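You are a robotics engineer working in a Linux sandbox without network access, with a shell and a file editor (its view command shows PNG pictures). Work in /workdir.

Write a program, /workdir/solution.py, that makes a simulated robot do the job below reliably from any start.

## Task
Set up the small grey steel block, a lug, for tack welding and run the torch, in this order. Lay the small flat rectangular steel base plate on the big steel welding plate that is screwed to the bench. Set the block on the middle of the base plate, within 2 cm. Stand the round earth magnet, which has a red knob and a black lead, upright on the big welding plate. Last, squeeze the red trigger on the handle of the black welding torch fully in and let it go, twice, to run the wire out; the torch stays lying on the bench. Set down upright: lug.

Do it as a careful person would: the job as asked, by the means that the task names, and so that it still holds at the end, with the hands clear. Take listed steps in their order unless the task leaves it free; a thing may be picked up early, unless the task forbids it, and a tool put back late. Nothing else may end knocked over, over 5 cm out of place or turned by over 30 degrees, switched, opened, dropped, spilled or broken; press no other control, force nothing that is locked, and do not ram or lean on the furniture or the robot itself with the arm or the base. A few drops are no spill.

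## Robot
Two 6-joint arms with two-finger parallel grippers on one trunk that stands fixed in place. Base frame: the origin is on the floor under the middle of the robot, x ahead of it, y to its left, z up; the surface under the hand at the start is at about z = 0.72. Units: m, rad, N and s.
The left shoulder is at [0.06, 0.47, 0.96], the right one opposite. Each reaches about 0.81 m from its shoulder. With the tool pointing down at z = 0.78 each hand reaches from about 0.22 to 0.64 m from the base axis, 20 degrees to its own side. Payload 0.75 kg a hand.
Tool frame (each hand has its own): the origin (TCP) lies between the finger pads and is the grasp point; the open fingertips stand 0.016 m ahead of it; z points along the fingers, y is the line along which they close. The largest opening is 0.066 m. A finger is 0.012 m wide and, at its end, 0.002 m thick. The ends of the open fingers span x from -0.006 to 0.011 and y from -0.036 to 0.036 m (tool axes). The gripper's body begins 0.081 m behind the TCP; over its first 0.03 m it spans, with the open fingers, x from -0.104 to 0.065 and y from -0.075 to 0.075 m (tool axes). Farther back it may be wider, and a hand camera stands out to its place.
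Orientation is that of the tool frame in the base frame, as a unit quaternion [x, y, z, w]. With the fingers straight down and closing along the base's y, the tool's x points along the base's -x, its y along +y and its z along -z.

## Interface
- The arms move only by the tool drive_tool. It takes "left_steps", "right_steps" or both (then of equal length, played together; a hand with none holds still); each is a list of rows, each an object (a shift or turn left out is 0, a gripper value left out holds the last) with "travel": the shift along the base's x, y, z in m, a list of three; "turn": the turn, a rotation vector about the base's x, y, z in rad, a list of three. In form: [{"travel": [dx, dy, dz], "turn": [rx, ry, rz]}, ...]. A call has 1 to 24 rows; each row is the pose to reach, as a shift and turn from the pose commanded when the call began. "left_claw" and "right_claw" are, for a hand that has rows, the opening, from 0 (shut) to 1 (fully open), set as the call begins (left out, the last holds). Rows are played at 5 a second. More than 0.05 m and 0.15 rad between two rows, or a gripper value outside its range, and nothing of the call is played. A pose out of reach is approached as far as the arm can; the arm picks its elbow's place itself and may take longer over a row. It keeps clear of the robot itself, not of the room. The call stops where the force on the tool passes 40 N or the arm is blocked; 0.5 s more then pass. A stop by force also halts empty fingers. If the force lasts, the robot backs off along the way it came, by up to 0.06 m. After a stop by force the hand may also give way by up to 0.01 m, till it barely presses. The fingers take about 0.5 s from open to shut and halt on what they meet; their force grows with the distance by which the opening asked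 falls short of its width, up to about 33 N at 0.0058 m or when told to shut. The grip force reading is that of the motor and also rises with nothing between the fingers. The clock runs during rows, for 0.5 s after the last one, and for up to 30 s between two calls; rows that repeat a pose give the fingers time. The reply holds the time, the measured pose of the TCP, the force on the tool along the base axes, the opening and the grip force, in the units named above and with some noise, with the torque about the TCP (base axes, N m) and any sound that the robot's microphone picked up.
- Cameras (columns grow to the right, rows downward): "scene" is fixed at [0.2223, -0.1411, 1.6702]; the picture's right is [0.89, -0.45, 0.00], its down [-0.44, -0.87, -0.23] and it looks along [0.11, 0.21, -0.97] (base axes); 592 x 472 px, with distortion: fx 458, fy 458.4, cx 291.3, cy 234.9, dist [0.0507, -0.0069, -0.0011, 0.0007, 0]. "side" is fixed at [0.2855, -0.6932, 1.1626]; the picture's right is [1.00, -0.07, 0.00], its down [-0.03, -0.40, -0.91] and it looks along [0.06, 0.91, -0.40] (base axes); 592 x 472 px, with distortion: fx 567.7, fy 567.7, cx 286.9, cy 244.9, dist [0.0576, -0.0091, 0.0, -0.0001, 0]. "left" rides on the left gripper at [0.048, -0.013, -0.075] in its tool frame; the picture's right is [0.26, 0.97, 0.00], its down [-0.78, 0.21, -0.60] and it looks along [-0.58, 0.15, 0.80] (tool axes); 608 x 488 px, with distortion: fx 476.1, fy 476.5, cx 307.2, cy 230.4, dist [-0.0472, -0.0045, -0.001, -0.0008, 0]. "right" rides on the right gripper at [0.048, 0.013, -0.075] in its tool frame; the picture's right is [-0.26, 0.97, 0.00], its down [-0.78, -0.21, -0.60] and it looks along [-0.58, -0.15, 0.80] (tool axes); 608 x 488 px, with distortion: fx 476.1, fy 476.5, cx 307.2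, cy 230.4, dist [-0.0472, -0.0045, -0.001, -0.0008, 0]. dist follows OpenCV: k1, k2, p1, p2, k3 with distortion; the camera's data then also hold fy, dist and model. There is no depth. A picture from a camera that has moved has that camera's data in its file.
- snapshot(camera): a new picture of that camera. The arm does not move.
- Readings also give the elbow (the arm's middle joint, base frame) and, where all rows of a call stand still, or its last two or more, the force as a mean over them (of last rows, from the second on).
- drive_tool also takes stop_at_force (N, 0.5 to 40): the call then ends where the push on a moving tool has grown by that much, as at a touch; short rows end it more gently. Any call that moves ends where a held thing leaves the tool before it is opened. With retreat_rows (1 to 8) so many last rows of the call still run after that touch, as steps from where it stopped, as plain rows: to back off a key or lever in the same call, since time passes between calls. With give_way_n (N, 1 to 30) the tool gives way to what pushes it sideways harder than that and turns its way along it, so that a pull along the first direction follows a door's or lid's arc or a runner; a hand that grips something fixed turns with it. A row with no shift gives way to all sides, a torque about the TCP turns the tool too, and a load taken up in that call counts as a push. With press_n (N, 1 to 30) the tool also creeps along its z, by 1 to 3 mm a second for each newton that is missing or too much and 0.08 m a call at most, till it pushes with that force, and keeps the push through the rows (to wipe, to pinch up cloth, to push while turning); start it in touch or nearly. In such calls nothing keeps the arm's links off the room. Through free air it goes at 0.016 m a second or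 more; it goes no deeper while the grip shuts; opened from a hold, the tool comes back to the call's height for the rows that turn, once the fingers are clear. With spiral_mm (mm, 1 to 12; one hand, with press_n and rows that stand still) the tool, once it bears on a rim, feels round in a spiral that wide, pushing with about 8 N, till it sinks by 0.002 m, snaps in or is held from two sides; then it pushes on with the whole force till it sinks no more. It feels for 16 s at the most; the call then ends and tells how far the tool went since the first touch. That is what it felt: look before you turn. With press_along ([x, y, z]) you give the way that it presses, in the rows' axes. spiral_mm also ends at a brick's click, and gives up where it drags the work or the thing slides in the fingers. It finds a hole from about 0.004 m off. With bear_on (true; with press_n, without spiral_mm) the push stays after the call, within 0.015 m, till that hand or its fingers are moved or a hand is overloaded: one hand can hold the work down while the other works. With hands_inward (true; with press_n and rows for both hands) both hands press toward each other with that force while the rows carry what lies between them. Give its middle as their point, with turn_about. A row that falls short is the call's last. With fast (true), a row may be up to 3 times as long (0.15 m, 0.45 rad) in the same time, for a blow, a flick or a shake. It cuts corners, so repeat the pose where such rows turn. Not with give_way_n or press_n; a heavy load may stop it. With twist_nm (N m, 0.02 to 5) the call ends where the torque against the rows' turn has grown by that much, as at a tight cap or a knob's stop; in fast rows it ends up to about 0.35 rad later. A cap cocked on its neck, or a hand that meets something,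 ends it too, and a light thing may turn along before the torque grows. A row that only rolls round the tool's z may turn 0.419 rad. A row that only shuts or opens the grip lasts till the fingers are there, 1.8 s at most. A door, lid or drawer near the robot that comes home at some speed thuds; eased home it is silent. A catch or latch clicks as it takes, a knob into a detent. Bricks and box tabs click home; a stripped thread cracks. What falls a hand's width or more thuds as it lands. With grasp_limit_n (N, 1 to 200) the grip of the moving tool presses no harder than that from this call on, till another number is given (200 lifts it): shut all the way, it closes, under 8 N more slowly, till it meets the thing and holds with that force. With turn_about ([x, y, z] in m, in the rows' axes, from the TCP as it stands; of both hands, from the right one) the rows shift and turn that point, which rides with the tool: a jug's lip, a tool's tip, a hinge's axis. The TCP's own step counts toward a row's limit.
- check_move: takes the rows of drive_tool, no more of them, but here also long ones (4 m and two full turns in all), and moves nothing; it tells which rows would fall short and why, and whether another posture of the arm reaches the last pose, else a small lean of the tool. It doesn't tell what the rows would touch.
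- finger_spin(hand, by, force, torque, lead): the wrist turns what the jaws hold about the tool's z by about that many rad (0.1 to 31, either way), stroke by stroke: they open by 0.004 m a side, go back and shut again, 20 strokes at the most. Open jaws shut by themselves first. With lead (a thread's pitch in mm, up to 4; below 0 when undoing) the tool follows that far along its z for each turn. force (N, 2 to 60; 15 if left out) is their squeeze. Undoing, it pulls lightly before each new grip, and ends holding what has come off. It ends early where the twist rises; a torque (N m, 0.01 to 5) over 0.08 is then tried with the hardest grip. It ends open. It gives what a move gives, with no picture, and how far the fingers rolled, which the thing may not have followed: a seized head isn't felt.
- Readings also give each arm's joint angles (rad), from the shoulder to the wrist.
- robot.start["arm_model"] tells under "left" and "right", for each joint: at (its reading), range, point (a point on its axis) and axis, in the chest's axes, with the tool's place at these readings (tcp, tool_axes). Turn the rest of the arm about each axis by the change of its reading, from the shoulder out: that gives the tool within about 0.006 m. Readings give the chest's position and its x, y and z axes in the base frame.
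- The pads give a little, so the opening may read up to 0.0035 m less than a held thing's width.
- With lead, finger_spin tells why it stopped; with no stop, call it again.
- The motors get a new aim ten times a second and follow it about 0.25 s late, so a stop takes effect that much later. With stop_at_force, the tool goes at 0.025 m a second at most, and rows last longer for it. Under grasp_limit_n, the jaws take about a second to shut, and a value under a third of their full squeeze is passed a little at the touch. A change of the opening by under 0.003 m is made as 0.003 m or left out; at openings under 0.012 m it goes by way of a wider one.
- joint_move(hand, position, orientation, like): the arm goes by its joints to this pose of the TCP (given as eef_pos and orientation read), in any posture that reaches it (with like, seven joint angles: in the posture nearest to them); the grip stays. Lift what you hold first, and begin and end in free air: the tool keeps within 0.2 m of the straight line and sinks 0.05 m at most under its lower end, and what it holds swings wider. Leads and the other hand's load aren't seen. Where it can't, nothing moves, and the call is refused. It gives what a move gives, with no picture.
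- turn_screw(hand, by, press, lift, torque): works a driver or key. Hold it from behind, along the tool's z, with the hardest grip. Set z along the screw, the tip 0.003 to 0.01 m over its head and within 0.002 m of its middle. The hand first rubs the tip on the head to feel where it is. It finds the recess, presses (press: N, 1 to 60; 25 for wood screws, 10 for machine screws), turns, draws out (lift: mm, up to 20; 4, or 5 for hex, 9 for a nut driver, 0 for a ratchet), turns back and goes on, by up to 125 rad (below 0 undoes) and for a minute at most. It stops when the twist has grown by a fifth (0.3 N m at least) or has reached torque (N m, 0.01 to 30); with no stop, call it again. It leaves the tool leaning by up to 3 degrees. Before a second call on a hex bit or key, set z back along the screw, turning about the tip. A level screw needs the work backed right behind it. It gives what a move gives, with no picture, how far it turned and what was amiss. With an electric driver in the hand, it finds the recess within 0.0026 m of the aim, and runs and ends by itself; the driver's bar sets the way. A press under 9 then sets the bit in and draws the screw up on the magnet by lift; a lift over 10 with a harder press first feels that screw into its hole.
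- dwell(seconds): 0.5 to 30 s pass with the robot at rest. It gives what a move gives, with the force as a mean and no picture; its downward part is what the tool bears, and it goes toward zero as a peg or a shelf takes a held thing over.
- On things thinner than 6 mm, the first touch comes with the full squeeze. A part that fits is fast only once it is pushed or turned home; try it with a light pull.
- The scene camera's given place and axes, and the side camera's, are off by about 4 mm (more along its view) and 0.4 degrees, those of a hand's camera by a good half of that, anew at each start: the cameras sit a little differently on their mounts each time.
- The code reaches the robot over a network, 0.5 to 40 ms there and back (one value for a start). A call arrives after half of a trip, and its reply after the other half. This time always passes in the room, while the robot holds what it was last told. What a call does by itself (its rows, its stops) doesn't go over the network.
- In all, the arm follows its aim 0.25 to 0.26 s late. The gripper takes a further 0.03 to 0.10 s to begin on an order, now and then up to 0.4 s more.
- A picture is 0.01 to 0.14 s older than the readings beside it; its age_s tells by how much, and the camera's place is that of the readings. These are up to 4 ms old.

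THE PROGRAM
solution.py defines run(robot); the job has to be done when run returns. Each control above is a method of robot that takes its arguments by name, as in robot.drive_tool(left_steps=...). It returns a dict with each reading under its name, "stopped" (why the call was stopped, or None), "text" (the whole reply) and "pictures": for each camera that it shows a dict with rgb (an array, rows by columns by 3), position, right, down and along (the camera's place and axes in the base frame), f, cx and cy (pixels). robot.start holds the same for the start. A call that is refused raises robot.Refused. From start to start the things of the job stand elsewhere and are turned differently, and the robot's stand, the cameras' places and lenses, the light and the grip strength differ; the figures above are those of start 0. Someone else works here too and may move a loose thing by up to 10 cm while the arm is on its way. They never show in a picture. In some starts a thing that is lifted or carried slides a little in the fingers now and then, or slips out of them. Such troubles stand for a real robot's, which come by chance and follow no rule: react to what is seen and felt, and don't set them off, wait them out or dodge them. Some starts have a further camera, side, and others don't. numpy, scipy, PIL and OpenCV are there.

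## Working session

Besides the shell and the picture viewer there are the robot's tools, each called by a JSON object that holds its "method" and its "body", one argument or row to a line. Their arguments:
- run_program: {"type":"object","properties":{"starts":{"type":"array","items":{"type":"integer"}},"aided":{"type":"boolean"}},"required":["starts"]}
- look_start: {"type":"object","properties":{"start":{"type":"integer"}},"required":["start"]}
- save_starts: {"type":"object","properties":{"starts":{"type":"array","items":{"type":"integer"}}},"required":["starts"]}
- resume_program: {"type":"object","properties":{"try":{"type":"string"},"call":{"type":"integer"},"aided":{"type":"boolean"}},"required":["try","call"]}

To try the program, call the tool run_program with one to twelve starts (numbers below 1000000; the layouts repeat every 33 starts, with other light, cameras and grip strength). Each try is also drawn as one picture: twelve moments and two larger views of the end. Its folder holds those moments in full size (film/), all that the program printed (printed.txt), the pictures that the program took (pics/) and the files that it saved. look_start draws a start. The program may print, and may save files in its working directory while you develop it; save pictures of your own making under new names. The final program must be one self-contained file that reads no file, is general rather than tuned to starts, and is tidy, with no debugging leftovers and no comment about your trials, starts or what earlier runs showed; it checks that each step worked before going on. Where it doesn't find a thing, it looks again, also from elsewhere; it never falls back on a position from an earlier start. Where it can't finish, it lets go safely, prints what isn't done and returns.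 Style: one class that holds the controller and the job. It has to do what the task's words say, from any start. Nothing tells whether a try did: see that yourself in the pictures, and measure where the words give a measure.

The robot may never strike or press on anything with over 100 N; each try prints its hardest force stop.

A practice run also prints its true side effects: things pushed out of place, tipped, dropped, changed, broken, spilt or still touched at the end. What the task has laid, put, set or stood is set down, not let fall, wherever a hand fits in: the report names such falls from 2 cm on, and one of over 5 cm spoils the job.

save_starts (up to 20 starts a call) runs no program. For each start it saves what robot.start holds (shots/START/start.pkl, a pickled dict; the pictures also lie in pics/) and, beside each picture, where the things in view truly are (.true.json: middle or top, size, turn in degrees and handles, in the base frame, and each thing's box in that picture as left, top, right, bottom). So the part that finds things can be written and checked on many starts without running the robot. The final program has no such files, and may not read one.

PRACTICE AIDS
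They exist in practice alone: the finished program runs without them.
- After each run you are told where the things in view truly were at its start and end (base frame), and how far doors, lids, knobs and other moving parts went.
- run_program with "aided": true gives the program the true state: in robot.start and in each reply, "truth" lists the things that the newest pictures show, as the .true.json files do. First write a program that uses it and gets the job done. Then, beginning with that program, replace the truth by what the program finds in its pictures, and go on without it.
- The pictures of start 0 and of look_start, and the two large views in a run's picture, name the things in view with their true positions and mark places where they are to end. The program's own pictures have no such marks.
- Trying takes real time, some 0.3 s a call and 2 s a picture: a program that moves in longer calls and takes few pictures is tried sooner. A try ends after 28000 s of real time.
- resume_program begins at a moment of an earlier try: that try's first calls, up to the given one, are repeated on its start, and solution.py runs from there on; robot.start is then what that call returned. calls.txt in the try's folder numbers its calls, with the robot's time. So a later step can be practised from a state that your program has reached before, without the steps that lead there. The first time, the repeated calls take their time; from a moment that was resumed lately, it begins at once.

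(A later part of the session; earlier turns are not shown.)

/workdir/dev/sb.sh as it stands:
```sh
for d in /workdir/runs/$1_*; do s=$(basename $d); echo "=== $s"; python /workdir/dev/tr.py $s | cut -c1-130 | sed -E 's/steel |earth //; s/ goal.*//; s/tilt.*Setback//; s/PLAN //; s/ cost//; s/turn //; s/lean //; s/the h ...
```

```bash
cd /workdir/dev; cat p3.py
```

```text
# ---------------------------------------------------------------- the job

GRIP_WIDTHS = {BASE_PLATE: (0.0555, 0.0615), MAGNET: (0.027, 0.041)}
NAMES = {TORCH_HANDLE: "torch", MAGNET: "earth magnet", BASE_PLATE: "base plate", LUG: "lug"}
STEPS = {BASE_PLATE: "laying the base plate on the welding plate",
         LUG: "setting the lug on the middle of the base plate",
         MAGNET: "standing the earth magnet on the welding plate",
         TORCH_HANDLE: "squeezing the torch's trigger twice"}
ROUNDS = 20   # of looking and acting, before the job is given up


class Setback(Exception):
    """A move or a grasp went wrong; the job lets go, looks again and tries anew."""


class Job:
    """Drives the arms, watches the bench and works through the steps."""

    def __init__(self, robot):
        self.robot, self.reading = robot, robot.start
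        self.arms = {}
        for hand in HANDS:
            place, axes = self.read_pose(hand)
            view = make_view(robot.start["pictures"][hand])
            mount = (axes.T @ (view.pos - place), axes.T @ view.rot)
            self.arms[hand] = SimpleNamespace(
                joints=joint_angles(hand, place, axes), side=np.zeros(6), lead=np.zeros(6),
                stickiness=0.044, tilt=np.eye(3), rise=0.0, given_mount=mount, mount=mount,
                mount_share=0.6, parked=False, at_work=False, carrying=None)
        self.plate = None
        self.things, self.last_seen = {}, {}
        self.done = set()
        self.squeezes = self.slides = 0
        self.attempt = None   # the hand at work and the pose that it is making for
        self.failures = []    # the attempts that ended in a setback

    # ---- moving

    def read_pose(self, hand):
        return (np.array(self.reading[f"{hand}_eef_pos"]),
                Rotation.from_quat(self.reading[f"{hand}_orientation"]).as_matrix())

    def true_pose(self, hand):
        """The reading, less the errors of height and tilt that the hand's camera has shown."""
        place, axes = self.read_pose(hand)
        return place + self.arms[hand].rise * UP, self.arms[hand].tilt @ axes

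    def pose(self, hand):
        return pose_of(*self.true_pose(hand))

    def aim(self, hand):
        """The pose that the hand strives for: its own in free air, a deeper one in touch."""
        arm = self.arms[hand]
        place, axes = tool_pose(hand, arm.joints)
        return pose_of(place + arm.rise * UP, arm.tilt @ axes)

    def width(self, hand):
        return self.reading[f"{hand}_width"]

    def play(self, hand, rows, **options):
        """One call of drive_tool; the last row is repeated so that the arm comes to rest."""
        steps = [{"travel": list(map(float, travel)), "turn": list(map(float, turn))}
                 for travel, turn in rows + rows[-1:]]
        try:
            self.reading = self.robot.drive_tool(**{f"{hand}_steps": steps}, **options)
            trouble = self.reading["stopped"]
        except self.robot.Refused as refusal:
            trouble = f"was refused a move: {refusal}"
        if trouble:
            arm = self.arms[hand]
            arm.joints = joint_angles(hand, *self.read_pose(hand))
            arm.side, arm.lead, arm.at_work = np.zeros(6), np.zeros(6), True
            raise Setback(f"the {hand} hand {trouble}")

    def orders_for(self, hand, path, bend):
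        """The joint angles to order along a path, offset for sag and friction.

        A joint that rests is eased first, so that it offsets the friction of the one that moves.
        """
        arm = self.arms[hand]

        def order():
            sag, lag = soft_joints(arm.joints, arm.stickiness)
            return arm.joints - sag + arm.lead * lag

        orders = [order()]
        for target in joint_angles(hand, path[:, :3] - arm.rise * UP, arm.tilt.T @ tool_axes(path)):
            for q, alone in in_turns(arm.joints, target, bend):
                change = q - arm.joints
                arm.side = np.clip(arm.side + change / 0.002, -1, 1)
                lead = arm.side.copy()
                if alone:
                    resting = LIFT + ELBOW - alone
                    arm.lead[resting] = lead[resting] = 0.7 * arm.side[alone]
                    orders.append(order())
                arm.joints, arm.lead = q, lead
                travel, turn = np.linalg.norm(step_between(hand, orders[-1], order()), axis=1)
                count = 1 + int(max(travel / 0.045, turn / 0.14,
                                    abs(change[ELBOW]) / (0.03 * max(q[ELBOW], 0.6) ** 2)))
                orders += list(np.linspace(orders[-1], order(), count + 1)[1:])
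                orders += [order()] * bool(alone)
        return orders

    def drive(self, hand, stops, touching=False, sliding=False, stride=0.03):
        """Go through these stops, and learn the shoulder's friction from short, free moves.

        In free air the next move starts from the reading, so that errors do not add up;
        in touch it starts from the aim, so that the push stays. A slide keeps its height.
        """
        arm = self.arms[hand]
        arm.parked = False
        first, first_side = arm.joints, arm.side
        path = path_through(hand, [self.aim(hand), *stops], stride)
        orders = self.orders_for(hand, path, None if sliding else min(3 * stride, 0.05))
        for begin in range(0, len(orders) - 1, 23):
            self.play(hand, [step_between(hand, orders[begin], order)
                             for order in orders[begin + 1:begin + 24]])
        if not (touching or sliding):
            last, arm.joints = arm.joints, joint_angles(hand, *self.read_pose(hand))
            if arm.carrying is None and np.abs(last - first).max() < 0.2:
                lag = ((last - arm.joints) * (arm.side - first_side))[LIFT]
                arm.stickiness = np.clip(arm.stickiness + 0.25 * lag, 0.025, 0.06)

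    def move(self, hand, goal, within=np.inf, stride=0.02):
        """Go straight to a pose in free air, and correct until it is met within a distance."""
        places = []
        for _ in range(3):
            self.drive(hand, [goal], stride=stride)
            places.append(self.pose(hand)[:3])
            miss = np.linalg.norm(places[-1] - goal[:3])
            if miss < within:
                return
        if miss > max(0.006, np.linalg.norm(places[-1] - places[-2])):
            raise Setback(f"something is in the way of the {hand} hand")

    def travel(self, hand, goal):
        """Take the empty hand to a pose, over whatever is in the way; the other one is parked."""
        for other in HANDS:
            if other != hand:
                self.park(other)
        self.drive(hand, best_route(hand, self.aim(hand), goal, self.obstacles()))

    def park(self, hand):
        """Fold an arm over the platform, where it hides nothing of the bench."""
        arm = self.arms[hand]
        if not arm.parked:
            arm.tilt, arm.rise = np.eye(3), 0.0
            self.drive(hand, best_route(hand, self.aim(hand), PARKED[hand], self.obstacles()))
            arm.parked = True

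    def set_fingers(self, hand, opening):
        """Open (1) or shut (0) the fingers, and give them time; returns their width."""
        self.play(hand, [(np.zeros(3), np.zeros(3))] * 3, **{f"{hand}_claw": opening})
        return self.width(hand)

    def touch_down(self, hand, goal):
        """Lower the hand to a pose, and on until something bears it or a magnet snaps on."""
        try:
            self.drive(hand, [raised(goal, 0.008)], touching=True, stride=0.008)
            for _ in range(14):
                before = self.pose(hand)[2]
                self.drive(hand, [raised(self.aim(hand), -0.005)], touching=True)
                height = self.pose(hand)[2]
                push = before - self.aim(hand)[2]
                if before - height < 0.002 and push > (0.005 if height < goal[2] + 0.01 else 0.025):
                    return
        except Setback:
            if self.pose(hand)[2] < goal[2] + 0.02:
                return
            raise
        raise Setback("nothing was there to bear the hand")

    def let_go(self, hand):
        """Ease off the push, open the fingers and draw them back."""
        arm = self.arms[hand]
        holding, arm.carrying = arm.carrying is not None, None
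        if holding:
            self.drive(hand, [raised(self.aim(hand), 0.002)], touching=True)
        self.set_fingers(hand, 1.0)
        here = self.pose(hand)
        self.move(hand, here + 0.06 * way_up(hand, here, self.fixtures()), stride=0.012)
        arm.at_work = False

    def put_down(self, hand):
        """Set a held thing down on the free bench below it, or at the nearer end of its way."""
        ends = self.arms[hand].carrying
        for count in range(3):
            here = self.pose(hand)
            goal = raised(here, ends[0][2] - here[2])
            room = distance_to(self.obstacles() + [extent(self.plate)], np.r_[here[:2], BENCH_Z])
            try:
                if count < 2 and room < 0.06:
                    goal = min(ends, key=lambda end: np.linalg.norm(end[:2] - here[:2]))
                    if np.linalg.norm(goal[:2] - here[:2]) > 0.02:
                        self.drive(hand, [raised(goal, max(here[2] - goal[2], 0.035))])
                self.touch_down(hand, goal)
                return
            except Setback as setback:
                print(f"Setback: {setback}.")

    def withdraw(self):
        """Set down whatever a hand still holds, take the hands off the work and park them."""
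        for hand, arm in self.arms.items():
            if arm.carrying is not None and self.width(hand) > 0.01:
                self.put_down(hand)
            if arm.at_work:
                self.let_go(hand)
        for hand in HANDS:
            self.park(hand)

    def fixtures(self):
        return [(thing_at((0, 0), 0, 0, None), PLATFORM)] + [
            (self.plate, box) for box in FIXTURES if self.plate is not None]

    def obstacles(self, without=None):
        boxes = self.fixtures()
        for kind, thing in self.things.items():
            if kind != without:
                boxes += [(thing, box) for box in TORCH] if kind == TORCH_HANDLE else [extent(thing)]
        return boxes

    def room(self, kind, gap):
        """What a grasp of this thing has to keep clear of; the big plate's rim counts mildly."""
        rim = thing_at(self.plate.foot, BENCH_Z - 0.006, self.plate.yaw, WELDING_PLATE)
        return SimpleNamespace(obstacles=self.obstacles(kind) + [extent(rim)], gap=gap,
                               failures=self.failures)

    # ---- looking

    def look(self, camera):
        """A new view; a hand's camera is placed by where it sees its own fingertips."""
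        view = make_view(self.robot.snapshot(camera=camera)["pictures"][camera])
        if camera not in HANDS:
            return view
        arm, shut = self.arms[camera], (OPENING - self.width(camera)) / 2
        if shut < 0.0005:
            view.pos, view.rot = arm.given_mount
            fingers = [("dark", FINGER_OUTLINE * [1, side, 1]) for side in (-1, 1)]
            change, share = fit_camera(view, fingers, view.pos, np.repeat([0.003, 0.004], 3),
                                       (32, 16, 8, 4, 2.5), closed=False)
            if share > arm.mount_share:
                fitted = moved_view(view, view.pos, change)
                arm.mount, arm.mount_share = (fitted.pos, fitted.rot), share
        view.pos, view.rot = arm.mount
        for side in (-1, 1):
            hide(view, (np.vstack([FINGER_OUTLINE, FINGER_ROOT]) - [0, shut, 0]) * [1, side, 1], 5)
        place, axes = self.true_pose(camera)
        view.pos, view.rot = place + axes @ view.pos, axes @ view.rot
        return view

    def sight(self, hand, thing, radius):
        """Find a thing again with the hand's camera, and learn how far off the hand's reading is.

        Returns the thing in that hand's own reckoning, or None.
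        """
        arm = self.arms[hand]
        seen = closer_look(self.look(hand), thing, self.true_pose(hand)[0], radius)
        if seen is None:
            return None
        thing, turn, rise = seen
        arm.tilt, arm.rise = turn @ arm.tilt, arm.rise + rise
        return thing

    def expect(self, hand, thing, radius):
        """The same, for a thing that has to be there, and as it was."""
        seen = self.sight(hand, thing, radius)
        if seen is None or seen.size != thing.size or abs(wrap(seen.yaw - thing.yaw)) > 0.5:
            raise Setback("the hand does not see the thing as it was")
        return seen

    def visits(self, spot, distance, count):
        """Hold a hand's camera over a spot, each time from another side; yields that hand."""
        poses = np.stack(np.broadcast_arrays(*spot, YAWS[:, None], LEANS), -1)
        poses = backed(poses, distance, 0.4 * distance)
        costs = np.array([awkwardness(hand, poses, self.obstacles()) + 3 * (LEANS + 0.2) ** 2
                          + np.abs(joint_angles(hand, poses[..., :3], tool_axes(poses))
                                   - arm.joints).sum(-1) / 20 for hand, arm in self.arms.items()])
        costs += 0.4 * np.sin(YAWS * len(self.failures))[:, None]   # new sides after a setback
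        for _ in range(count if np.isfinite(costs.min()) else 0):
            hand, yaw, lean = np.unravel_index(costs.argmin(), costs.shape)
            costs += 2 * np.maximum(np.cos(YAWS - YAWS[yaw]), 0)[:, None]
            self.travel(HANDS[hand], poses[yaw, lean])
            yield HANDS[hand]

    def inspect(self, thing):
        """A thing as a hand sees it from close by, or None if it is not there.

        A lug by the base plate is measured from that plate, which cancels the hand's own error.
        """
        base, found = self.things.get(BASE_PLATE), None
        beside = shows_by_lines(thing) and np.linalg.norm(thing.foot - base.foot) < 0.11
        for hand in self.visits(thing.foot, 0.115, 2):
            mark = self.sight(hand, base, 0.04) if beside else None
            error = mark.foot - base.foot if mark else np.zeros(3)
            guess = thing_at(thing.foot + error, thing.foot[2], thing.yaw, thing.size)
            seen = self.sight(hand, guess, 0.07)
            if seen and (not shows_by_lines(seen) or lies_over(self.plate, seen.foot, 0.008)):
                found = seen
                found.foot -= error
                if mark or not beside:
                    break
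        if found and beside:
            found.foot[2] = PLATE_Z + lies_over(base, found.foot) * BASE_PLATE[2]
        return found

    def identify(self, kind, view, spot=None):
        """The likeliest place of a thing in a fixed camera's view, or in a hand's view of a spot."""
        known = self.obstacles()
        if kind in (BASE_PLATE, LUG):
            for frame, box in known:
                hide(view, to_base(frame, corners(*box)), 2 if spot is None else 25)
< truncated lines 315-388 >
...E_PLATE else 0.03
        self.arms[hand].at_work = True
        self.move(hand, backed(grasp(), clear + 0.012))
        for _ in range(4):
            thing = self.expect(hand, thing, 0.0)
            self.move(hand, backed(grasp(), clear), 0.003, stride=0.008)
            miss = (self.pose(hand) - grasp())[:3] @ tool_axes(grasp())
            if abs(miss[1]) < (0.0008 if thing.size == BASE_PLATE else 0.002):
                break
        return grasp()

    def approach_knob(self, hand, thing, turn, lean):
        """The same for the magnet, from above: a hand that met its stiff lead would shove it off.

        Close by, the lead may hide the knob; then the look before has to do.
        """
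        def grasp():
            return grasp_pose(MAGNET, thing.foot, thing.yaw + turn, lean)

        self.attempt = hand, grasp()
        self.travel(hand, vantage(hand, grasp(), self.obstacles()))
        thing = self.expect(hand, thing, 0.045)
        way = way_up(hand, grasp(), self.fixtures())
        self.arms[hand].at_work = True
        self.move(hand, grasp() + 0.06 * way, 0.008)
        for height in (0.022, 0.006):
            self.move(hand, grasp() + height * way, 0.005, stride=0.008)
            thing = self.sight(hand, thing, 0.0) or thing
        return grasp()

    def straddle(self, hand, grasp):
        """Lower the fingertips to the bench on both sides of the base plate, which barely fits."""
        aim, across = grasp, np.r_[tool_axes(grasp)[:, 1], 0, 0]
        for _ in range(3):
            self.drive(hand, [raised(aim, -0.003)], touching=True, stride=0.006)
            miss = self.pose(hand) - grasp
            if miss[2] < 0.007:
                return
            aim = aim - 0.5 * (miss @ across) * across
            self.move(hand, backed(aim, 0.016), 0.003, stride=0.008)
        raise Setback("a fingertip keeps landing on the base plate")

    def pick(self, hand, thing, turn, lean):
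        """Take hold of a thing and check the grip by its width; returns the hand's pose."""
        approach = self.approach_knob if thing.size == MAGNET else self.approach
        grasp = approach(hand, thing, turn, lean)
        if thing.size == BASE_PLATE:
            self.straddle(hand, grasp)
        else:
            self.move(hand, grasp, 0.0035, stride=0.005)
        across = thing.size[1] if abs(np.cos(turn)) > 0.7 else thing.size[0]
        least, most = GRIP_WIDTHS.get(thing.size, (across - 0.0045, across + 0.002))
        if not least < self.set_fingers(hand, 0.0) < most:
            raise Setback(f"the fingers shut to {self.width(hand)} m")
        return self.pose(hand)

    def take_bearings(self, hand, place):
        """Look at the base plate from over the pose in which the lug is to be set on it.

        Returns that pose in the hand's own reckoning, with the hand's tilt and rise there.
        """
        arm, base = self.arms[hand], self.things[BASE_PLATE]
        self.attempt = hand, place
        self.travel(hand, vantage(hand, place, self.obstacles()))
        seen = self.expect(hand, base, 0.04)
        return place + np.r_[seen.foot - base.foot, 0, 0], arm.tilt, arm.rise

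    def transfer(self, kind, plan):
        """Take a thing, carry it low and set it down as planned."""
        thing, goal, hand, arm = self.things[kind], plan.goal, plan.hand, self.arms[plan.hand]
        start = grasp_pose(thing.size, thing.foot, thing.yaw + plan.turn, plan.lean)
        end = place = grasp_pose(goal.size, goal.foot, goal.yaw + plan.turn, plan.last_lean)
        underside = to_base(thing, top_face(thing.size) * [1, 1, 0])
        load = np.c_[(underside - start[:3]) @ tool_axes(start), np.zeros(4)]
        obstacles = higher_than(max(thing.foot[2], goal.foot[2]), self.obstacles(kind))
        up, across, _ = best_route(hand, start, end, obstacles, load)
        bearings = self.take_bearings(hand, end) if kind == LUG and on_steel(goal) else None

        taken = self.pick(hand, thing, plan.turn, plan.lean)
        arm.carrying, self.attempt = [taken], (hand, start)
        lost = min(self.width(hand), 0.032 if kind == MAGNET else 1) - 0.005
        if kind == MAGNET and not self.bears_weight(hand):
            self.draw_in(hand, taken)
            return
        self.move(hand, taken + up - start, 0.008, stride=0.01)
        if bearings:
            place, arm.tilt, arm.rise = bearings
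        arm.carrying, self.attempt = [taken, place], (hand, end)
        if self.width(hand) > lost:
            self.drive(hand, [raised(place, across[2] - end[2])], stride=0.02)
            self.move(hand, raised(place, 0.026), 0.012 if kind == MAGNET else 0.005)
        if self.width(hand) < lost:
            raise Setback(f"the {NAMES[kind]} has slipped from the fingers")
        self.touch_down(hand, place)
        self.things[kind] = goal
        self.let_go(hand)

    def bears_weight(self, hand):
        """Try to lift what the hand holds; at full stretch the arm may be too weak for it."""
        arm, taken = self.arms[hand], self.pose(hand)
        self.drive(hand, [raised(taken, 0.028)], touching=True, stride=0.01)
        if self.pose(hand)[2] < taken[2] + 0.004:
            return False
        arm.joints = joint_angles(hand, *self.read_pose(hand))
        return True

    def end_slide(self, hand):
        """Ease off the pull on a thing that has been slid, and let go."""
        self.drive(hand, [self.pose(hand)], sliding=True)
        self.arms[hand].carrying = None
        self.let_go(hand)

    def draw_in(self, hand, taken):
        """Slide the magnet over free bench toward the shoulder, to lift it from there."""
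        foot, shoulder = self.things[MAGNET].foot, SHOULDER[hand]
        shifts = circles((0.02, 0), (0.04, 0), (0.06, 0))
        ways = foot + np.linspace(0.5, 1, 3)[:, None, None] * shifts
        gaps = distance_to(self.obstacles(MAGNET) + [extent(self.plate)], ways).min(0)
        costs = np.linalg.norm(foot + shifts - shoulder, axis=1) + 5 * np.maximum(0.035 - gaps, 0)
        self.drive(hand, [taken, taken + np.r_[shifts[costs.argmin()], 0, 0]],
                   sliding=True, stride=0.004)
        self.end_slide(hand)

    def slide_magnet(self, room):
        """Slide the magnet in from the welding plate's rim, where it clings too hard to be lifted.

        Only the waist has the strength to spare, so the way is an arc round the shoulder.
        """
        thing, options = self.things[MAGNET], []
        for hand, swing in itertools.product(HANDS, np.linspace(-0.11, 0.11, 12)):
            offset = thing.foot - SHOULDER[hand]
            turns = np.arctan2(offset[1], offset[0]) + YAWS[::18] - thing.yaw
            end = SHOULDER[hand] + about(2, swing) @ offset
            costs = (grasp_costs(hand, MAGNET, thing.foot, thing.yaw + turns, room)[0]
                     + grasp_costs(hand, MAGNET, end, thing.yaw + turns + swing, room)[0]
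                     + 600 * np.maximum(self.overhang(end) + 0.015, 0).sum() + 10 * abs(swing))
            turn, lean = np.unravel_index(costs.argmin(), costs.shape)
            if distance_to(higher_than(PLATE_Z, room.obstacles), end) > 0.035:
                options.append((costs.min(), hand, swing, turns[turn], LEANS[lean]))
        cost, hand, swing, turn, lean = min(options, default=[np.inf] * 5)
        if np.isinf(cost):
            return False
        self.slides += 1
        taken = self.pick(hand, thing, turn, lean)
        goal = swung(hand, taken, swing)
        for angle in np.arange(0.04, abs(swing) + 0.16, 0.02) * np.sign(swing):
            self.drive(hand, [swung(hand, taken, angle)], sliding=True, stride=0.006)
            if (self.pose(hand) - goal)[:2] @ (goal - taken)[:2] > 0:
                break
        self.end_slide(hand)
        return True

    def drag(self, stages, onward, room):
        """Slide the base plate, with the fingertips on its top, to where it can be taken."""
        thing = self.things[BASE_PLATE]
        distance = np.linalg.norm(stages - thing.foot, axis=1)
        turn = round(thing.yaw / YAWS[1]) % len(YAWS)
        shift = stages[(np.minimum(onward[:, turn], 20) + 30 * distance).argmin()] - thing.foot
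        ends = thing.foot + BASE_PLATE[2] * UP + [0 * shift, shift]
        costs = np.array([grasp_costs(hand, BASE_PLATE, ends, YAWS, room).sum(0) for hand in HANDS])
        if np.isinf(costs.min()):
            return False
        hand, yaw, lean = np.unravel_index(costs.argmin(), costs.shape)
        hand, yaw, lean = HANDS[hand], YAWS[yaw], LEANS[lean]
        press = grasp_pose(BASE_PLATE, ends[0], yaw, lean)
        self.attempt = hand, press
        self.travel(hand, backed(press, 0.075, 0.02))
        thing = self.expect(hand, thing, 0.04)
        press = grasp_pose(BASE_PLATE, thing.foot + BASE_PLATE[2] * UP, yaw, lean)
        self.arms[hand].at_work = True
        self.move(hand, backed(press, 0.025))
        self.expect(hand, thing, 0.0)
        self.set_fingers(hand, 0.35)
        self.touch_down(hand, press)
        pushed = raised(self.aim(hand), -0.006)
        self.drive(hand, [pushed, pushed + np.r_[shift, 0, 0]], sliding=True, stride=0.008)
        self.move(hand, raised(self.pose(hand), 0.03))
        self.let_go(hand)
        return True

    # ---- the steps

    def stages(self, kind):
        """The free places on the bench from which a thing may be taken on, and their costs."""
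        thing = self.things[kind]
        free = distance_to(self.obstacles(kind) + [extent(self.plate)], STAGES)
        stages = STAGES[free > thing.size[0] / 2 + 0.02]
        costs = 1.5 + 2 * np.linalg.norm(stages - thing.foot, axis=1)
        if kind == MAGNET:   # on this side of the torch, its lead would sweep the torch along
            beyond = -to_local(self.things[TORCH_HANDLE], stages)[:, 1]
            costs += 50 * np.maximum(beyond, 0)
        return stages, costs

    def goals(self, kind):
        """The feet at which a thing may be set down, and how unwelcome each is."""
        if self.things[kind].size in LUG_FALLEN:
            return self.stages(kind)
        if kind == LUG:
            return to_base(self.things[BASE_PLATE], [[0, 0, BASE_PLATE[2]]]), np.zeros(1)
        if kind == BASE_PLATE:
            spots = corners(np.linspace(-0.11, 0.04, 6), np.linspace(-0.07, 0.05, 5), (0.012,))
            prices = 4 * np.abs(spots[:, 0] + 0.08) + 3 * spots[:, 1]
        else:
            spots = corners(np.linspace(-0.09, 0.12, 8), np.linspace(-0.1, 0.08, 7), (0.012,))
            prices = 4 * (0.12 - spots[:, 0]) + 3 * (spots[:, 0] < 0.02)
        feet = to_base(self.plate, spots)
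        if on_steel(self.things[kind]):
            prices = 20 * np.linalg.norm(feet - self.things[kind].foot, axis=1)
        free = distance_to(self.obstacles(kind), feet) > 0.07
        return feet[free], prices[free]

    def bring(self, kind, room):
        """Move a thing to its place, or to a stage on the bench from which it can get there."""
        thing = self.things[kind]
        if kind == MAGNET and on_steel(thing):
            return self.slide_magnet(room)
        erect = thing.size in LUG_FALLEN
        feet, prices = self.goals(kind)
        prices = np.tile(prices[:, None], len(YAWS))
        plan = best_transfer(thing, feet, prices, room, erect)
        if plan.cost > 3:
            stages, detour = self.stages(kind)
            onward = onward_costs(thing.size, stages, feet, prices, room, erect) + detour[:, None]
            plan = min(plan, best_transfer(thing, stages, onward, room), key=lambda p: p.cost)
        if np.isinf(plan.cost):
            return kind == BASE_PLATE and self.drag(stages, onward, room)
        self.transfer(kind, plan)
        return True

    def run_wire(self, room):
        """Squeeze the trigger against the handle until it has been fully in twice."""
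        torch = self.things[TORCH_HANDLE]
        shifts = corners((0, -0.015, 0.015), (0, -0.007), (0,))
        costs = np.array([grasp_costs(hand, TORCH_HANDLE, to_base(torch, shifts),
                                      torch.yaw + YAWS[::18], room) for hand in HANDS])
        costs += 30 * np.abs(shifts).sum(1)[:, None, None]
        if np.isinf(costs.min()):
            return False
        hand, shift, turn, lean = np.unravel_index(costs.argmin(), costs.shape)
        hand = HANDS[hand]
        self.move(hand, self.approach(hand, torch, turn * np.pi, LEANS[lean], shifts[shift]),
                  0.002, stride=0.008)
        while self.squeezes < 2:
            width = self.set_fingers(hand, 0.0)
            if "click" not in str(self.reading.get("heard")) and not 0.031 < width < 0.0395:
                raise Setback(f"the trigger did not go in; the fingers shut to {width} m")
            self.squeezes += 1
            self.set_fingers(hand, 1.0)
        self.let_go(hand)
        return True

    def do_step(self, kind):
        """Work on a step with as wide a gap to the obstacles as lets a hand get at the thing."""
        for gap in GAPS:
            room = self.room(kind, gap)
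            if self.run_wire(room) if kind == TORCH_HANDLE else self.bring(kind, room):
                return
        raise Setback(f"no hand can get at the {NAMES[kind]}")

    def overhang(self, foot):
        """How far a foot lies outside the inner part of the welding plate, along and across it."""
        return np.abs(to_local(self.plate, foot)[:2] + 0.01) - [0.15, 0.11]

    def is_done(self, kind):
        """Whether this thing's step holds; one that held before is judged less strictly."""
        thing, slack = self.things[kind], 0.007 * (kind in self.done)
        if kind == TORCH_HANDLE:
            return self.squeezes >= 2
        if kind == LUG:
            off_middle = np.linalg.norm((thing.foot - self.things[BASE_PLATE].foot)[:2])
            return thing.size == LUG and on_steel(thing) and off_middle < 0.012 + slack
        if kind == MAGNET and self.slides >= 4:   # it will not go farther in
            return on_steel(thing)
        return self.overhang(thing.foot).max() < slack

    def work(self):
        """Look, do the first step that does not hold yet, and so on until all of them hold."""
        for count in range(ROUNDS + 3):
            try:
                self.withdraw()
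                if len(self.done) == len(STEPS) or count >= ROUNDS:
                    break
                self.attempt = None
                self.survey()
                self.done = {kind for kind in STEPS if self.is_done(kind)}
                if len(self.done) < len(STEPS):
                    self.do_step(next(kind for kind in STEPS if kind not in self.done))
            except Setback as setback:
                print(f"Setback: {setback}.")
                self.failures.append(self.attempt or (None, np.zeros(5)))
        left = [step for kind, step in STEPS.items() if kind not in self.done]
        print(f"Not done: {'; '.join(left)}." if left else "The job is done.")


def run(robot):
    Job(robot).work()
```

```bash
cd /workdir/dev; cat p2.py
```

```text
# ---------------------------------------------------------------- arms and planning

HANDS = ("left", "right")
SHOULDER = {"left": np.array([0.06, 0.47, 0.96]), "right": np.array([0.06, -0.47, 0.96])}
UPPER_ARM, FOREARM, WRIST = 0.3059, 0.300, 0.1997
JOINT_LOW = np.array([-2.6, -2.8, 0.65, -2.6, 0.25, -2.95])
JOINT_HIGH = np.array([2.6, -0.21, 2.75, 2.6, 2.1, 2.95])
LIFT, ELBOW = 1, 2   # the joints that raise the upper arm and bend the elbow
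STRETCHED = 1.25     # an elbow that is bent less than this
PARKED = {"left": np.array([0.0, 0.21, 0.97, -1.8, 0.0]),
          "right": np.array([0.0, -0.21, 0.97, 1.8, 0.0])}

# Boxes to keep clear of, as x, y and z ranges: the robot's platform in the base frame; the
# grinder, its rest, post and buttons, the pot, the welder and the hand tools from the middle
# of the welding plate (x to the right along it, y away from the robot); the torch in its frame.
PLATFORM = ((-0.3, 0.18), (-0.6, 0.6), (0.78, 0.84))
FIXTURES = (((0.365, 0.62), (0.035, 0.35), (0, 0.19)),
            ((0.363, 0.43), (-0.02, 0.035), (0.1, 0.115)),
            ((0.425, 0.438), (0.008, 0.025), (0, 0.11)),
            ((0.46, 0.545), (0.0, 0.045), (0, 0.065)),
            ((0.25, 0.36), (0.17, 0.28), (0, 0.105)),
            ((0.73, 1.1), (-0.04, 0.4), (0, 0.28)),
            ((-0.36, -0.22), (-0.16, 0.11), (0, 0.04)),
            ((0.0, 0.16), (0.18, 0.26), (0, 0.04)))
TORCH = (((-0.04, 0.12), (-0.021, 0.021), (0, 0.03)),
         ((-0.11, -0.04), (-0.005, 0.015), (0, 0.022)),
         ((-0.19, -0.11), (-0.075, 0.015), (0, 0.022)))

GAPS = (0.004, -0.001, -0.006)   # to those boxes; the smaller ones use up their safety margin

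YAWS = np.radians(np.arange(0, 360, 10))
LEANS = np.radians(np.arange(-30, 51, 10))
STAGES = corners(np.arange(0.28, 0.62, 0.03), np.arange(-0.2, 0.25, 0.03), (BENCH_Z,))
LOOKOUTS = corners((0.28, 0.5), np.linspace(-0.4, 0.4, 5), (BENCH_Z,))
MIDDLE = np.array([0.35, 0, BENCH_Z])   # of the bench within reach
PLATE_SPOTS = corners(np.linspace(-0.15, 0.15, 4), (-0.1, 0, 0.1), (WELDING_PLATE[2],))


def tool_axes(poses):
    return about(2, poses[..., 3]) @ about(1, np.pi - poses[..., 4])


def joint_angles(hand, place, axes):
    """Waist, shoulder, elbow, forearm roll, wrist pitch and wrist roll for these tool poses."""
    reach = place - WRIST * axes[..., 2] - SHOULDER[hand]
    span = np.linalg.norm(reach, axis=-1)
    waist, rise = np.arctan2(reach[..., 1], reach[..., 0]), np.arcsin(reach[..., 2] / span)
    upper, fore = (np.arccos(np.clip((a * a + span ** 2 - b * b) / (2 * a * span), -1, 1))
                   for a, b in ((UPPER_ARM, FOREARM), (FOREARM, UPPER_ARM)))
    w = about(1, rise - fore) @ about(2, -waist) @ axes @ about(1, -np.pi / 2)
    return np.stack([waist, -rise - upper, upper + fore, np.arctan2(w[..., 1, 0], -w[..., 2, 0]),
                     np.arccos(np.clip(w[..., 0, 0], -1, 1)),
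                     np.arctan2(w[..., 0, 1], w[..., 0, 2])], -1)


def tool_pose(hand, q):
    """The tool's place and axes at these joint angles."""
    upper = about(2, q[..., 0]) @ about(1, q[..., 1])
    fore = upper @ about(1, q[..., 2])
    axes = (fore @ about(0, q[..., 3]) @ about(1, q[..., 4]) @ about(0, q[..., 5])
            @ about(1, np.pi / 2))
    return (SHOULDER[hand] + UPPER_ARM * upper[..., 0] + FOREARM * fore[..., 0]
            + WRIST * axes[..., 2]), axes


def step_between(hand, start, end):
    """The tool's shift and turn from one set of joint angles to another."""
    (origin, place), (before, after) = tool_pose(hand, np.array([start, end]))
    return place - origin, Rotation.from_matrix(after @ before.T).as_rotvec()


def soft_joints(q, stickiness):
    """How far each joint sags under the arm's weight, and how far friction lets it trail."""
    forearm = FOREARM * np.cos(q[LIFT] + q[ELBOW])
    reach = UPPER_ARM * np.cos(q[LIFT]) + forearm
    return (np.array([0, 0.063 * reach, 0.02 * forearm, 0, 0, 0]),
            np.array([0.002, stickiness * max(reach, 0.25), 0.0065, 0.001, 0.002, 0.002]))


def pose_of(place, axes):
    yaw = np.arctan2(-axes[0, 1], axes[1, 1])
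    return np.r_[place, yaw, np.arctan2(axes[:2, 2] @ [np.cos(yaw), np.sin(yaw)], -axes[2, 2])]


def backed(pose, distance, aside=0.0):
    """The pose drawn back along the fingers, and shifted toward the camera's side."""
    moved = np.array(pose, float)
    moved[..., :3] += tool_axes(moved) @ np.array([aside, 0, -distance])
    return moved


def raised(pose, height):
    return pose + np.array([0, 0, height, 0, 0])


def swung(hand, pose, angle):
    """The pose to which the waist alone takes the hand."""
    place = SHOULDER[hand] + about(2, angle) @ (pose[:3] - SHOULDER[hand])
    return np.r_[place, pose[3] + angle, pose[4]]


def path_through(hand, stops, stride):
    """Poses a stride apart from stop to stop, ending gently.

    The wrist swings round the shoulder, so the arm is nowhere more stretched than at a stop.
    """
    stops = np.array(stops, float)
    offset = backed(stops, WRIST)[:, :2] - SHOULDER[hand][:2]
    bearing = np.arctan2(offset[:, 1], offset[:, 0])
    polar = np.c_[np.hypot(*offset.T), bearing, stops[:, 2], wrap(stops[:, 3] - bearing), stops[:, 4]]
    rows = []
    for a, b in zip(polar, polar[1:]):
        d = b - a
        shift = np.linalg.norm([d[0], d[1] * max(a[0], b[0]), d[2]])
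        turn = np.hypot(d[1] + d[3], d[4])
        count = int(np.ceil(max(shift / stride, turn / 0.12, 1e-6)))
        rows += [a + d * (k + 1) / count for k in range(count)]
    rows.insert(-1, b - 0.3 * d / count)
    radius, bearing, z, yaw, lean = np.array(rows).T
    path = np.c_[radius * np.cos(bearing), radius * np.sin(bearing), z, yaw + bearing, lean]
    path[:, :2] += SHOULDER[hand][:2] + WRIST * tool_axes(path)[:, :2, 2]
    return path


def in_turns(start, end, bend):
    """Steps between two sets of joint angles, each with the joint that moves alone, if any.

    In a stretched arm the friction of shoulder and elbow together reads as a force that would
    stop it. So they move in turns, with the shoulder always on the raised side of the way
    and the elbow going by no more than `bend` at a time. With no `bend` they move together.
    """
    if not bend or min(start[ELBOW], end[ELBOW]) > STRETCHED:
        return [(end, None)]
    way = np.linspace(start, end, 2 + int(abs(end - start)[ELBOW] / bend))
    rising, steps = end[LIFT] < start[LIFT], []
    for a, b in zip(way, way[1:]):
        middle = np.array(a if rising else b)
        middle[LIFT] = min(a[LIFT], b[LIFT])
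        steps += zip((middle, b), (LIFT, ELBOW) if rising else (ELBOW, LIFT))
    return steps


def gripper_balls(hand):
    """Balls (x, y, z, radius) in the tool frame that cover the gripper; the fingers come first."""
    fingers = [(0.003, side * y, z, r) for side in (-1, 1) for y, z, r in
               ((0.034, 0.011, 0.005), (0.038, -0.005, 0.01), (0.042, -0.025, 0.016),
                (0.049, -0.055, 0.025))]
    rail = [(0, y, -0.088, 0.022) for y in (-0.058, -0.02, 0.02, 0.058)]
    camera = (0.052, -0.013 if hand == "left" else 0.013, -0.082, 0.02)
    body = [(-0.095, 0, -0.112, 0.03), (-0.055, 0, -0.115, 0.032)]
    return np.array(fingers + rail + [camera] + body + [(0, 0, z, 0.04) for z in (-0.13, -0.2)])


def extent(thing):
    """The thing as an obstacle: its frame and its box."""
    length, width, height = thing.size
    return thing, ((-length / 2, length / 2), (-width / 2, width / 2), (0, height))


def higher_than(level, obstacles):
    return [(frame, box) for frame, box in obstacles if frame.foot[2] + box[2][1] > level + 0.003]


def distance_to(obstacles, points):
    """How far each point is from the nearest obstacle."""
    nearest = np.ones(np.shape(points)[:-1])
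    for frame, box in obstacles:
        low, high = np.array(box).T
        local = to_local(frame, points)
        nearest = np.minimum(nearest, np.linalg.norm(local - np.clip(local, low, high), axis=-1))
    return nearest


def awkwardness(hand, poses, obstacles, load=np.zeros((0, 4)), least_gap=GAPS[0]):
    """The cost of each pose: it rises near a joint's limit or an obstacle, and is infinite there."""
    axes = tool_axes(poses)
    q = joint_angles(hand, poses[..., :3], axes)
    margin = np.minimum(q - JOINT_LOW, JOINT_HIGH - q)
    cost = np.where(margin.min(-1) > 0, (np.clip(1 - margin / 0.4, 0, 1) ** 2).sum(-1), np.inf)
    cost += 8 * np.maximum(STRETCHED - q[..., ELBOW], 0) ** 2
    possible = np.isfinite(cost)
    balls = np.vstack([gripper_balls(hand), load])
    centres = poses[possible][:, None, :3] + balls[:, :3] @ axes[possible].swapaxes(1, 2)
    gaps = distance_to(obstacles, centres) - balls[:, 3]
    over_bench = (centres[..., 2] - balls[:, 3] - BENCH_Z)[:, 8:len(balls) - len(load)]
    gap = np.minimum(gaps.min(1), over_bench.min(1))
    cost[possible] += np.where(gap > least_gap, 3 * np.maximum(1 - gap / 0.025, 0) ** 2, np.inf)
    return cost


def vantage(hand, pose, obstacles):
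    """A pose from which the hand's camera looks down on this one, as upright as the arm lets it."""
    leans = np.minimum(pose[4], (0.2, 0.35, 0.5, 0.7, 0.9))
    poses = backed(np.c_[np.tile(pose[:4], (len(leans), 1)), leans], 0.11, 0.035)
    return poses[(np.minimum(awkwardness(hand, poses, obstacles), 20) + 5 * leans).argmin()]


def way_up(hand, pose, obstacles):
    """The steepest free way off a pose, between straight up and back along the fingers."""
    for way in np.linspace(raised(pose, 1), backed(pose, 1), 5) - pose:
        if np.isfinite(awkwardness(hand, pose + np.outer((0.02, 0.04, 0.06), way), obstacles)).all():
            break
    return way


def grip_of(size):
    """How a thing is held: how far ahead of the TCP and how high on it, the turns of the hand
    against its length that fit with their costs, and the cost of leaning."""
    turns = np.full(len(YAWS), np.inf)
    if size == MAGNET:
        return 0.004, 0.037, np.zeros(len(YAWS)), 1.0
    turns[::18] = 0
    if size == BASE_PLATE:
        return 0.014, 0.002, turns, 8.0
    if size == TORCH_HANDLE:
        return 0.012, 0.015, turns, 3.0
    if size == LUG_FALLEN[0]:
        return 0.012, 0.011, np.roll(turns, 9), 0.5
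    if size == LUG_FALLEN[1]:
        return 0.012, 0.022, turns, 0.5
    turns[9::18] = 0.5
    return 0.007, 0.023, turns, 2.0


def grasp_pose(size, foot, yaw, lean):
    """The hand's pose on a thing that stands at foot; the last three may be arrays."""
    depth, height = grip_of(size)[:2]
    angles = np.stack(np.broadcast_arrays(foot[..., 0], yaw, lean)[1:], -1)
    axes = about(2, angles[..., 0]) @ about(1, np.pi - angles[..., 1])
    lift = height + (0.005 * np.abs(np.sin(angles[..., 1:])) if size == BASE_PLATE else 0)
    return np.concatenate([foot + lift * UP - axes @ np.array([0.004, 0, depth]), angles], -1)


def grasp_costs(hand, size, feet, yaws, room):
    """The cost of holding a thing at each foot, by yaw and lean of the hand.

    `room` holds the obstacles, the gap to them, and the poses at which things have gone wrong.
    """
    feet = np.reshape(feet, (-1, 1, 1, 3))
    obstacles = higher_than(feet[..., 2].max(), room.obstacles)
    poses = grasp_pose(size, feet, yaws[:, None], LEANS)
    cost = awkwardness(hand, poses, obstacles, least_gap=room.gap) + grip_of(size)[3] * LEANS ** 2
    possible = np.isfinite(cost)
    cost[possible] += 0.3 * awkwardness(hand, backed(poses[possible], 0.05), obstacles,
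                                        least_gap=room.gap)
    for failed_hand, failed in room.failures:
        apart = wrap(poses - failed) / [0.018, 0.018, 0.018, 0.6, 0.4]
        cost += 1.5 * (failed_hand == hand) * np.exp(-(apart ** 2).sum(-1))
    return cost


def place_costs(hand, size, feet, room, erect):
    """The cost of setting a thing down at each foot, by yaw and by the lean at which it was taken.

    A fallen lug is stood up by taking it at the least lean and setting it down at the greatest.
    """
    cost = grasp_costs(hand, LUG if erect else size, feet, YAWS, room)
    return np.where(LEANS == LEANS[0], cost[..., -1:], np.inf) if erect else cost


def best_transfer(thing, feet, prices, room, erect=False):
    """The easiest way to take a thing and set it down at one of these feet.

    `prices` is the cost of the thing ending at each foot with each of YAWS.
    """
    turn_costs = grip_of(thing.size)[2]
    best = SimpleNamespace(cost=np.inf)
    for hand in HANDS:
        picks = grasp_costs(hand, thing.size, thing.foot, thing.yaw + YAWS, room)[0]
        picks = picks + turn_costs[:, None]
        places = place_costs(hand, thing.size, feet, room, erect)
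        for turn, lean in np.argwhere(np.isfinite(picks)):
            swing = np.abs(wrap(YAWS - thing.yaw - YAWS[turn]))
            total = picks[turn, lean] + places[..., lean] + np.roll(prices, turn, 1) + 0.2 * swing
            spot, yaw = np.unravel_index(total.argmin(), total.shape)
            if total[spot, yaw] < best.cost:
                goal = thing_at(feet[spot], feet[spot][2], YAWS[yaw] - YAWS[turn],
                                LUG if erect else thing.size)
                best = SimpleNamespace(cost=total[spot, yaw], hand=hand, goal=goal, turn=YAWS[turn],
                                       lean=LEANS[lean], last_lean=LEANS[-1 if erect else lean])
    return best


def onward_costs(size, stages, feet, prices, room, erect):
    """What it costs to bring a thing on to one of these feet from each stage and each of YAWS."""
    turn_costs = grip_of(size)[2]
    onward = np.full((len(stages), len(YAWS)), np.inf)
    for hand in HANDS:
        places = place_costs(hand, size, feet, room, erect) + prices.min(1)[:, None, None]
        whole = (grasp_costs(hand, size, stages, YAWS, room) + places.min((0, 1))).min(-1)
        for turn in np.flatnonzero(np.isfinite(turn_costs)):
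            onward = np.minimum(onward, np.roll(whole, -turn, 1) + turn_costs[turn])
    return onward


def best_route(hand, start, goal, obstacles, load=np.zeros((0, 4))):
    """The stops from start to goal: up, across and down, as low as the obstacles let it be.

    A load is kept above the higher of its two places, and may be drawn back as it is lifted.
    """
    heights, behind = (0, 0.015, 0.035, 0.06, 0.1, 0.16), -np.r_[about(2, start[3])[:, 0], 0, 0]
    least = 0.03 + np.maximum([goal[2] - start[2], start[2] - goal[2]], 0) if len(load) else (0, 0)
    routes, climb = [], 30 if len(load) else 8
    for up, down, back in itertools.product(heights, heights, (0, 0.05, 0.09) if len(load) else (0,)):
        stops = [start, raised(start, least[0] + up) + back * behind,
                 raised(goal, least[1] + down), goal]
        path = path_through(hand, stops, 0.015)
        away = np.minimum(*(np.linalg.norm(path[:, :3] - end[:3], axis=1) for end in (start, goal)))
        cost = np.where(away > 0.03, awkwardness(hand, path, obstacles, load),
                        awkwardness(hand, path, obstacles))
        worst = np.sort(np.minimum(cost, 30))[-5:].mean()
        routes.append((worst + climb * (up + down) + 3 * back, stops))
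    return min(routes, key=lambda route: route[0])[1][1:]
```

```bash
cd /workdir/dev; bash sb.sh 029 | cut -c1-220
```

```text
=== 029_start34
base plate left -0.2 180 0; lug left 0.1 0 -10; 
    #37 sight (285,267,720) 11.5 -> None share 0.38 : unseen
lug left 0.1 0 -10; magnet left 4.0 300 50; 
=== 029_start35
base plate left 0.8 0 -10; lug left 1.7 270 10; magnet right 13.6 10 50; 
    90 r 597,-115,810 10,50 d40,2,-41 F5,4,-2 e0.89 w31 !! row 12 the force on the t
magnet right 15.4 10 50; draw in; magnet right 11.1 10 40; magnet left 0.7 320 20; 
=== 029_start36
base plate right 3.3 180 -10; base plate left -0.1 180 0; 
    #36 sight (280,14,720) 107.8 -> None share 0.34 : unseen
base plate right 16.9 0 50; 
    53 r 229,-7,748 110,50 d1,-10,9 F-6,-10,7 e1.75 w66 Setback: something is in the way of the right hand.
base plate right 18.4 0 50; 
    67 r 230,-7,748 110,50 d1,-10,7 F-5,-10,8 e1.75 w66 Setback: something is in the way of the right hand.
base plate right 19.9 0 50; 
    88 r 229,-7,748 110,50 d2,1,6 F-5,-8,8 e1.71 w66 Setback: something is in the way of the right hand.
base plate right 21.4 0 50; 
    109 r 229,-7,748 110,50 d1,2,9 F-5,-12,8 e1.71 w66 Setback: something is in the way of the right hand.
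base plate right 22.9 0 50; 
    123 r 230,-7,748 110,50 d1,-7,7 F-6,-11,8 e1.73 w66 Setback: something is in the way of the right hand.
base plate right 24.4 0 50; 
    145 r 230,-7,748 110,50 d2,2,8 F-4,-9,9 e1.70 w66 Setback: something is in the way of the right hand.
base plate right 25.9 0 50; 
    161 r 229,-7,748 110,50 d2,0,10 F-6,-10,8 e1.71 w66 Setback: something is in the way of the right hand.
base plate right 27.4 0 50; 
    175 r 230,-7,748 110,50 d1,-9,9 F-6,-10,9 e1.74 w66 Setback: something is in the way of the right hand.
base plate right 28.9 0 50; 
    197 r 229,-7,748 110,50 d2,2,10 F-6,-11,8 e1.71 w66 Setback: something is in the way of the right hand.
base plate right 30.4 0 50; 
    211 r 229,-7,748 110,50 d0,-6,6 F-5,-10,8 e1.74 w66 Setback: something is in the way of the right hand.
base plate right 31.9 0 50; 
    225 r 230,-7,748 110,50 d2,-6,6 F-1,-6,6 e1.73 w66 Setback: something is in the way of the right hand.
base plate right 33.4 0 50; 
    239 r 229,-7,748 110,50 d0,-12,7 F-5,-10,8 e1.75 w66 Setback: something is in the way of the right hand.
base plate right 34.9 0 50; 
    253 r 230,-7,748 110,50 d2,-9,9 F-3,-7,6 e1.74 w66 Setback: something is in the way of the right hand.
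base plate right 36.4 0 50; 
    278 r 229,-7,748 110,50 d2,1,10 F-5,-11,8 e1.71 w66 Setback: something is in the way of the right hand.
base plate right 37.9 0 50; 
    300 r 229,-7,748 110,50 d2,2,9 F-6,-10,8 e1.71 w66 Setback: something is in the way of the right hand.
base plate right 39.4 0 50; 
    314 r 229,-7,748 110,50 d1,-6,4 F-6,-10,8 e1.73 w66 Setback: something is in the way of the right hand.
base plate right 40.9 0 50; 
    328 r 229,-7,748 110,50 d1,-7,7 F-6,-11,7 e1.73 w66 Setback: something is in the way of the right hand.
base plate right 42.4 0 50; 
    342 r 230,-7,748 110,50 d1,-10,8 F-6,-8,8 e1.75 w66 Setback: something is in the way of the right hand.
=== 029_start39
base plate left -0.1 180 0; lug left 0.2 180 0; magnet left 6.2 330 50; 
=== 029_start40
base plate left -0.2 0 0; lug left 0.1 180 0; magnet right 4.3 350 50; 
    83 r 479,60,771 25,49 d2,-1,-2 F5,7,-2 e0.87 w26 T !! row 1 the force on the t
=== 029_start49
base plate left 0.8 180 10; lug left 0.4 180 10; magnet right 11.8 10 40; draw in; magnet right 11.1 0 40; magnet left 2.2 150 -30; 
=== 029_start50
base plate right 4.7 0 -10; base plate left -0.2 180 0; lug left 0.1 180 0; magnet right 7.1 10 50; 
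=== 029_start53
base plate left 0.8 0 10; lug left 0.9 180 -20; magnet right 14.9 10 50; magnet left 0.8 320 20; 
```

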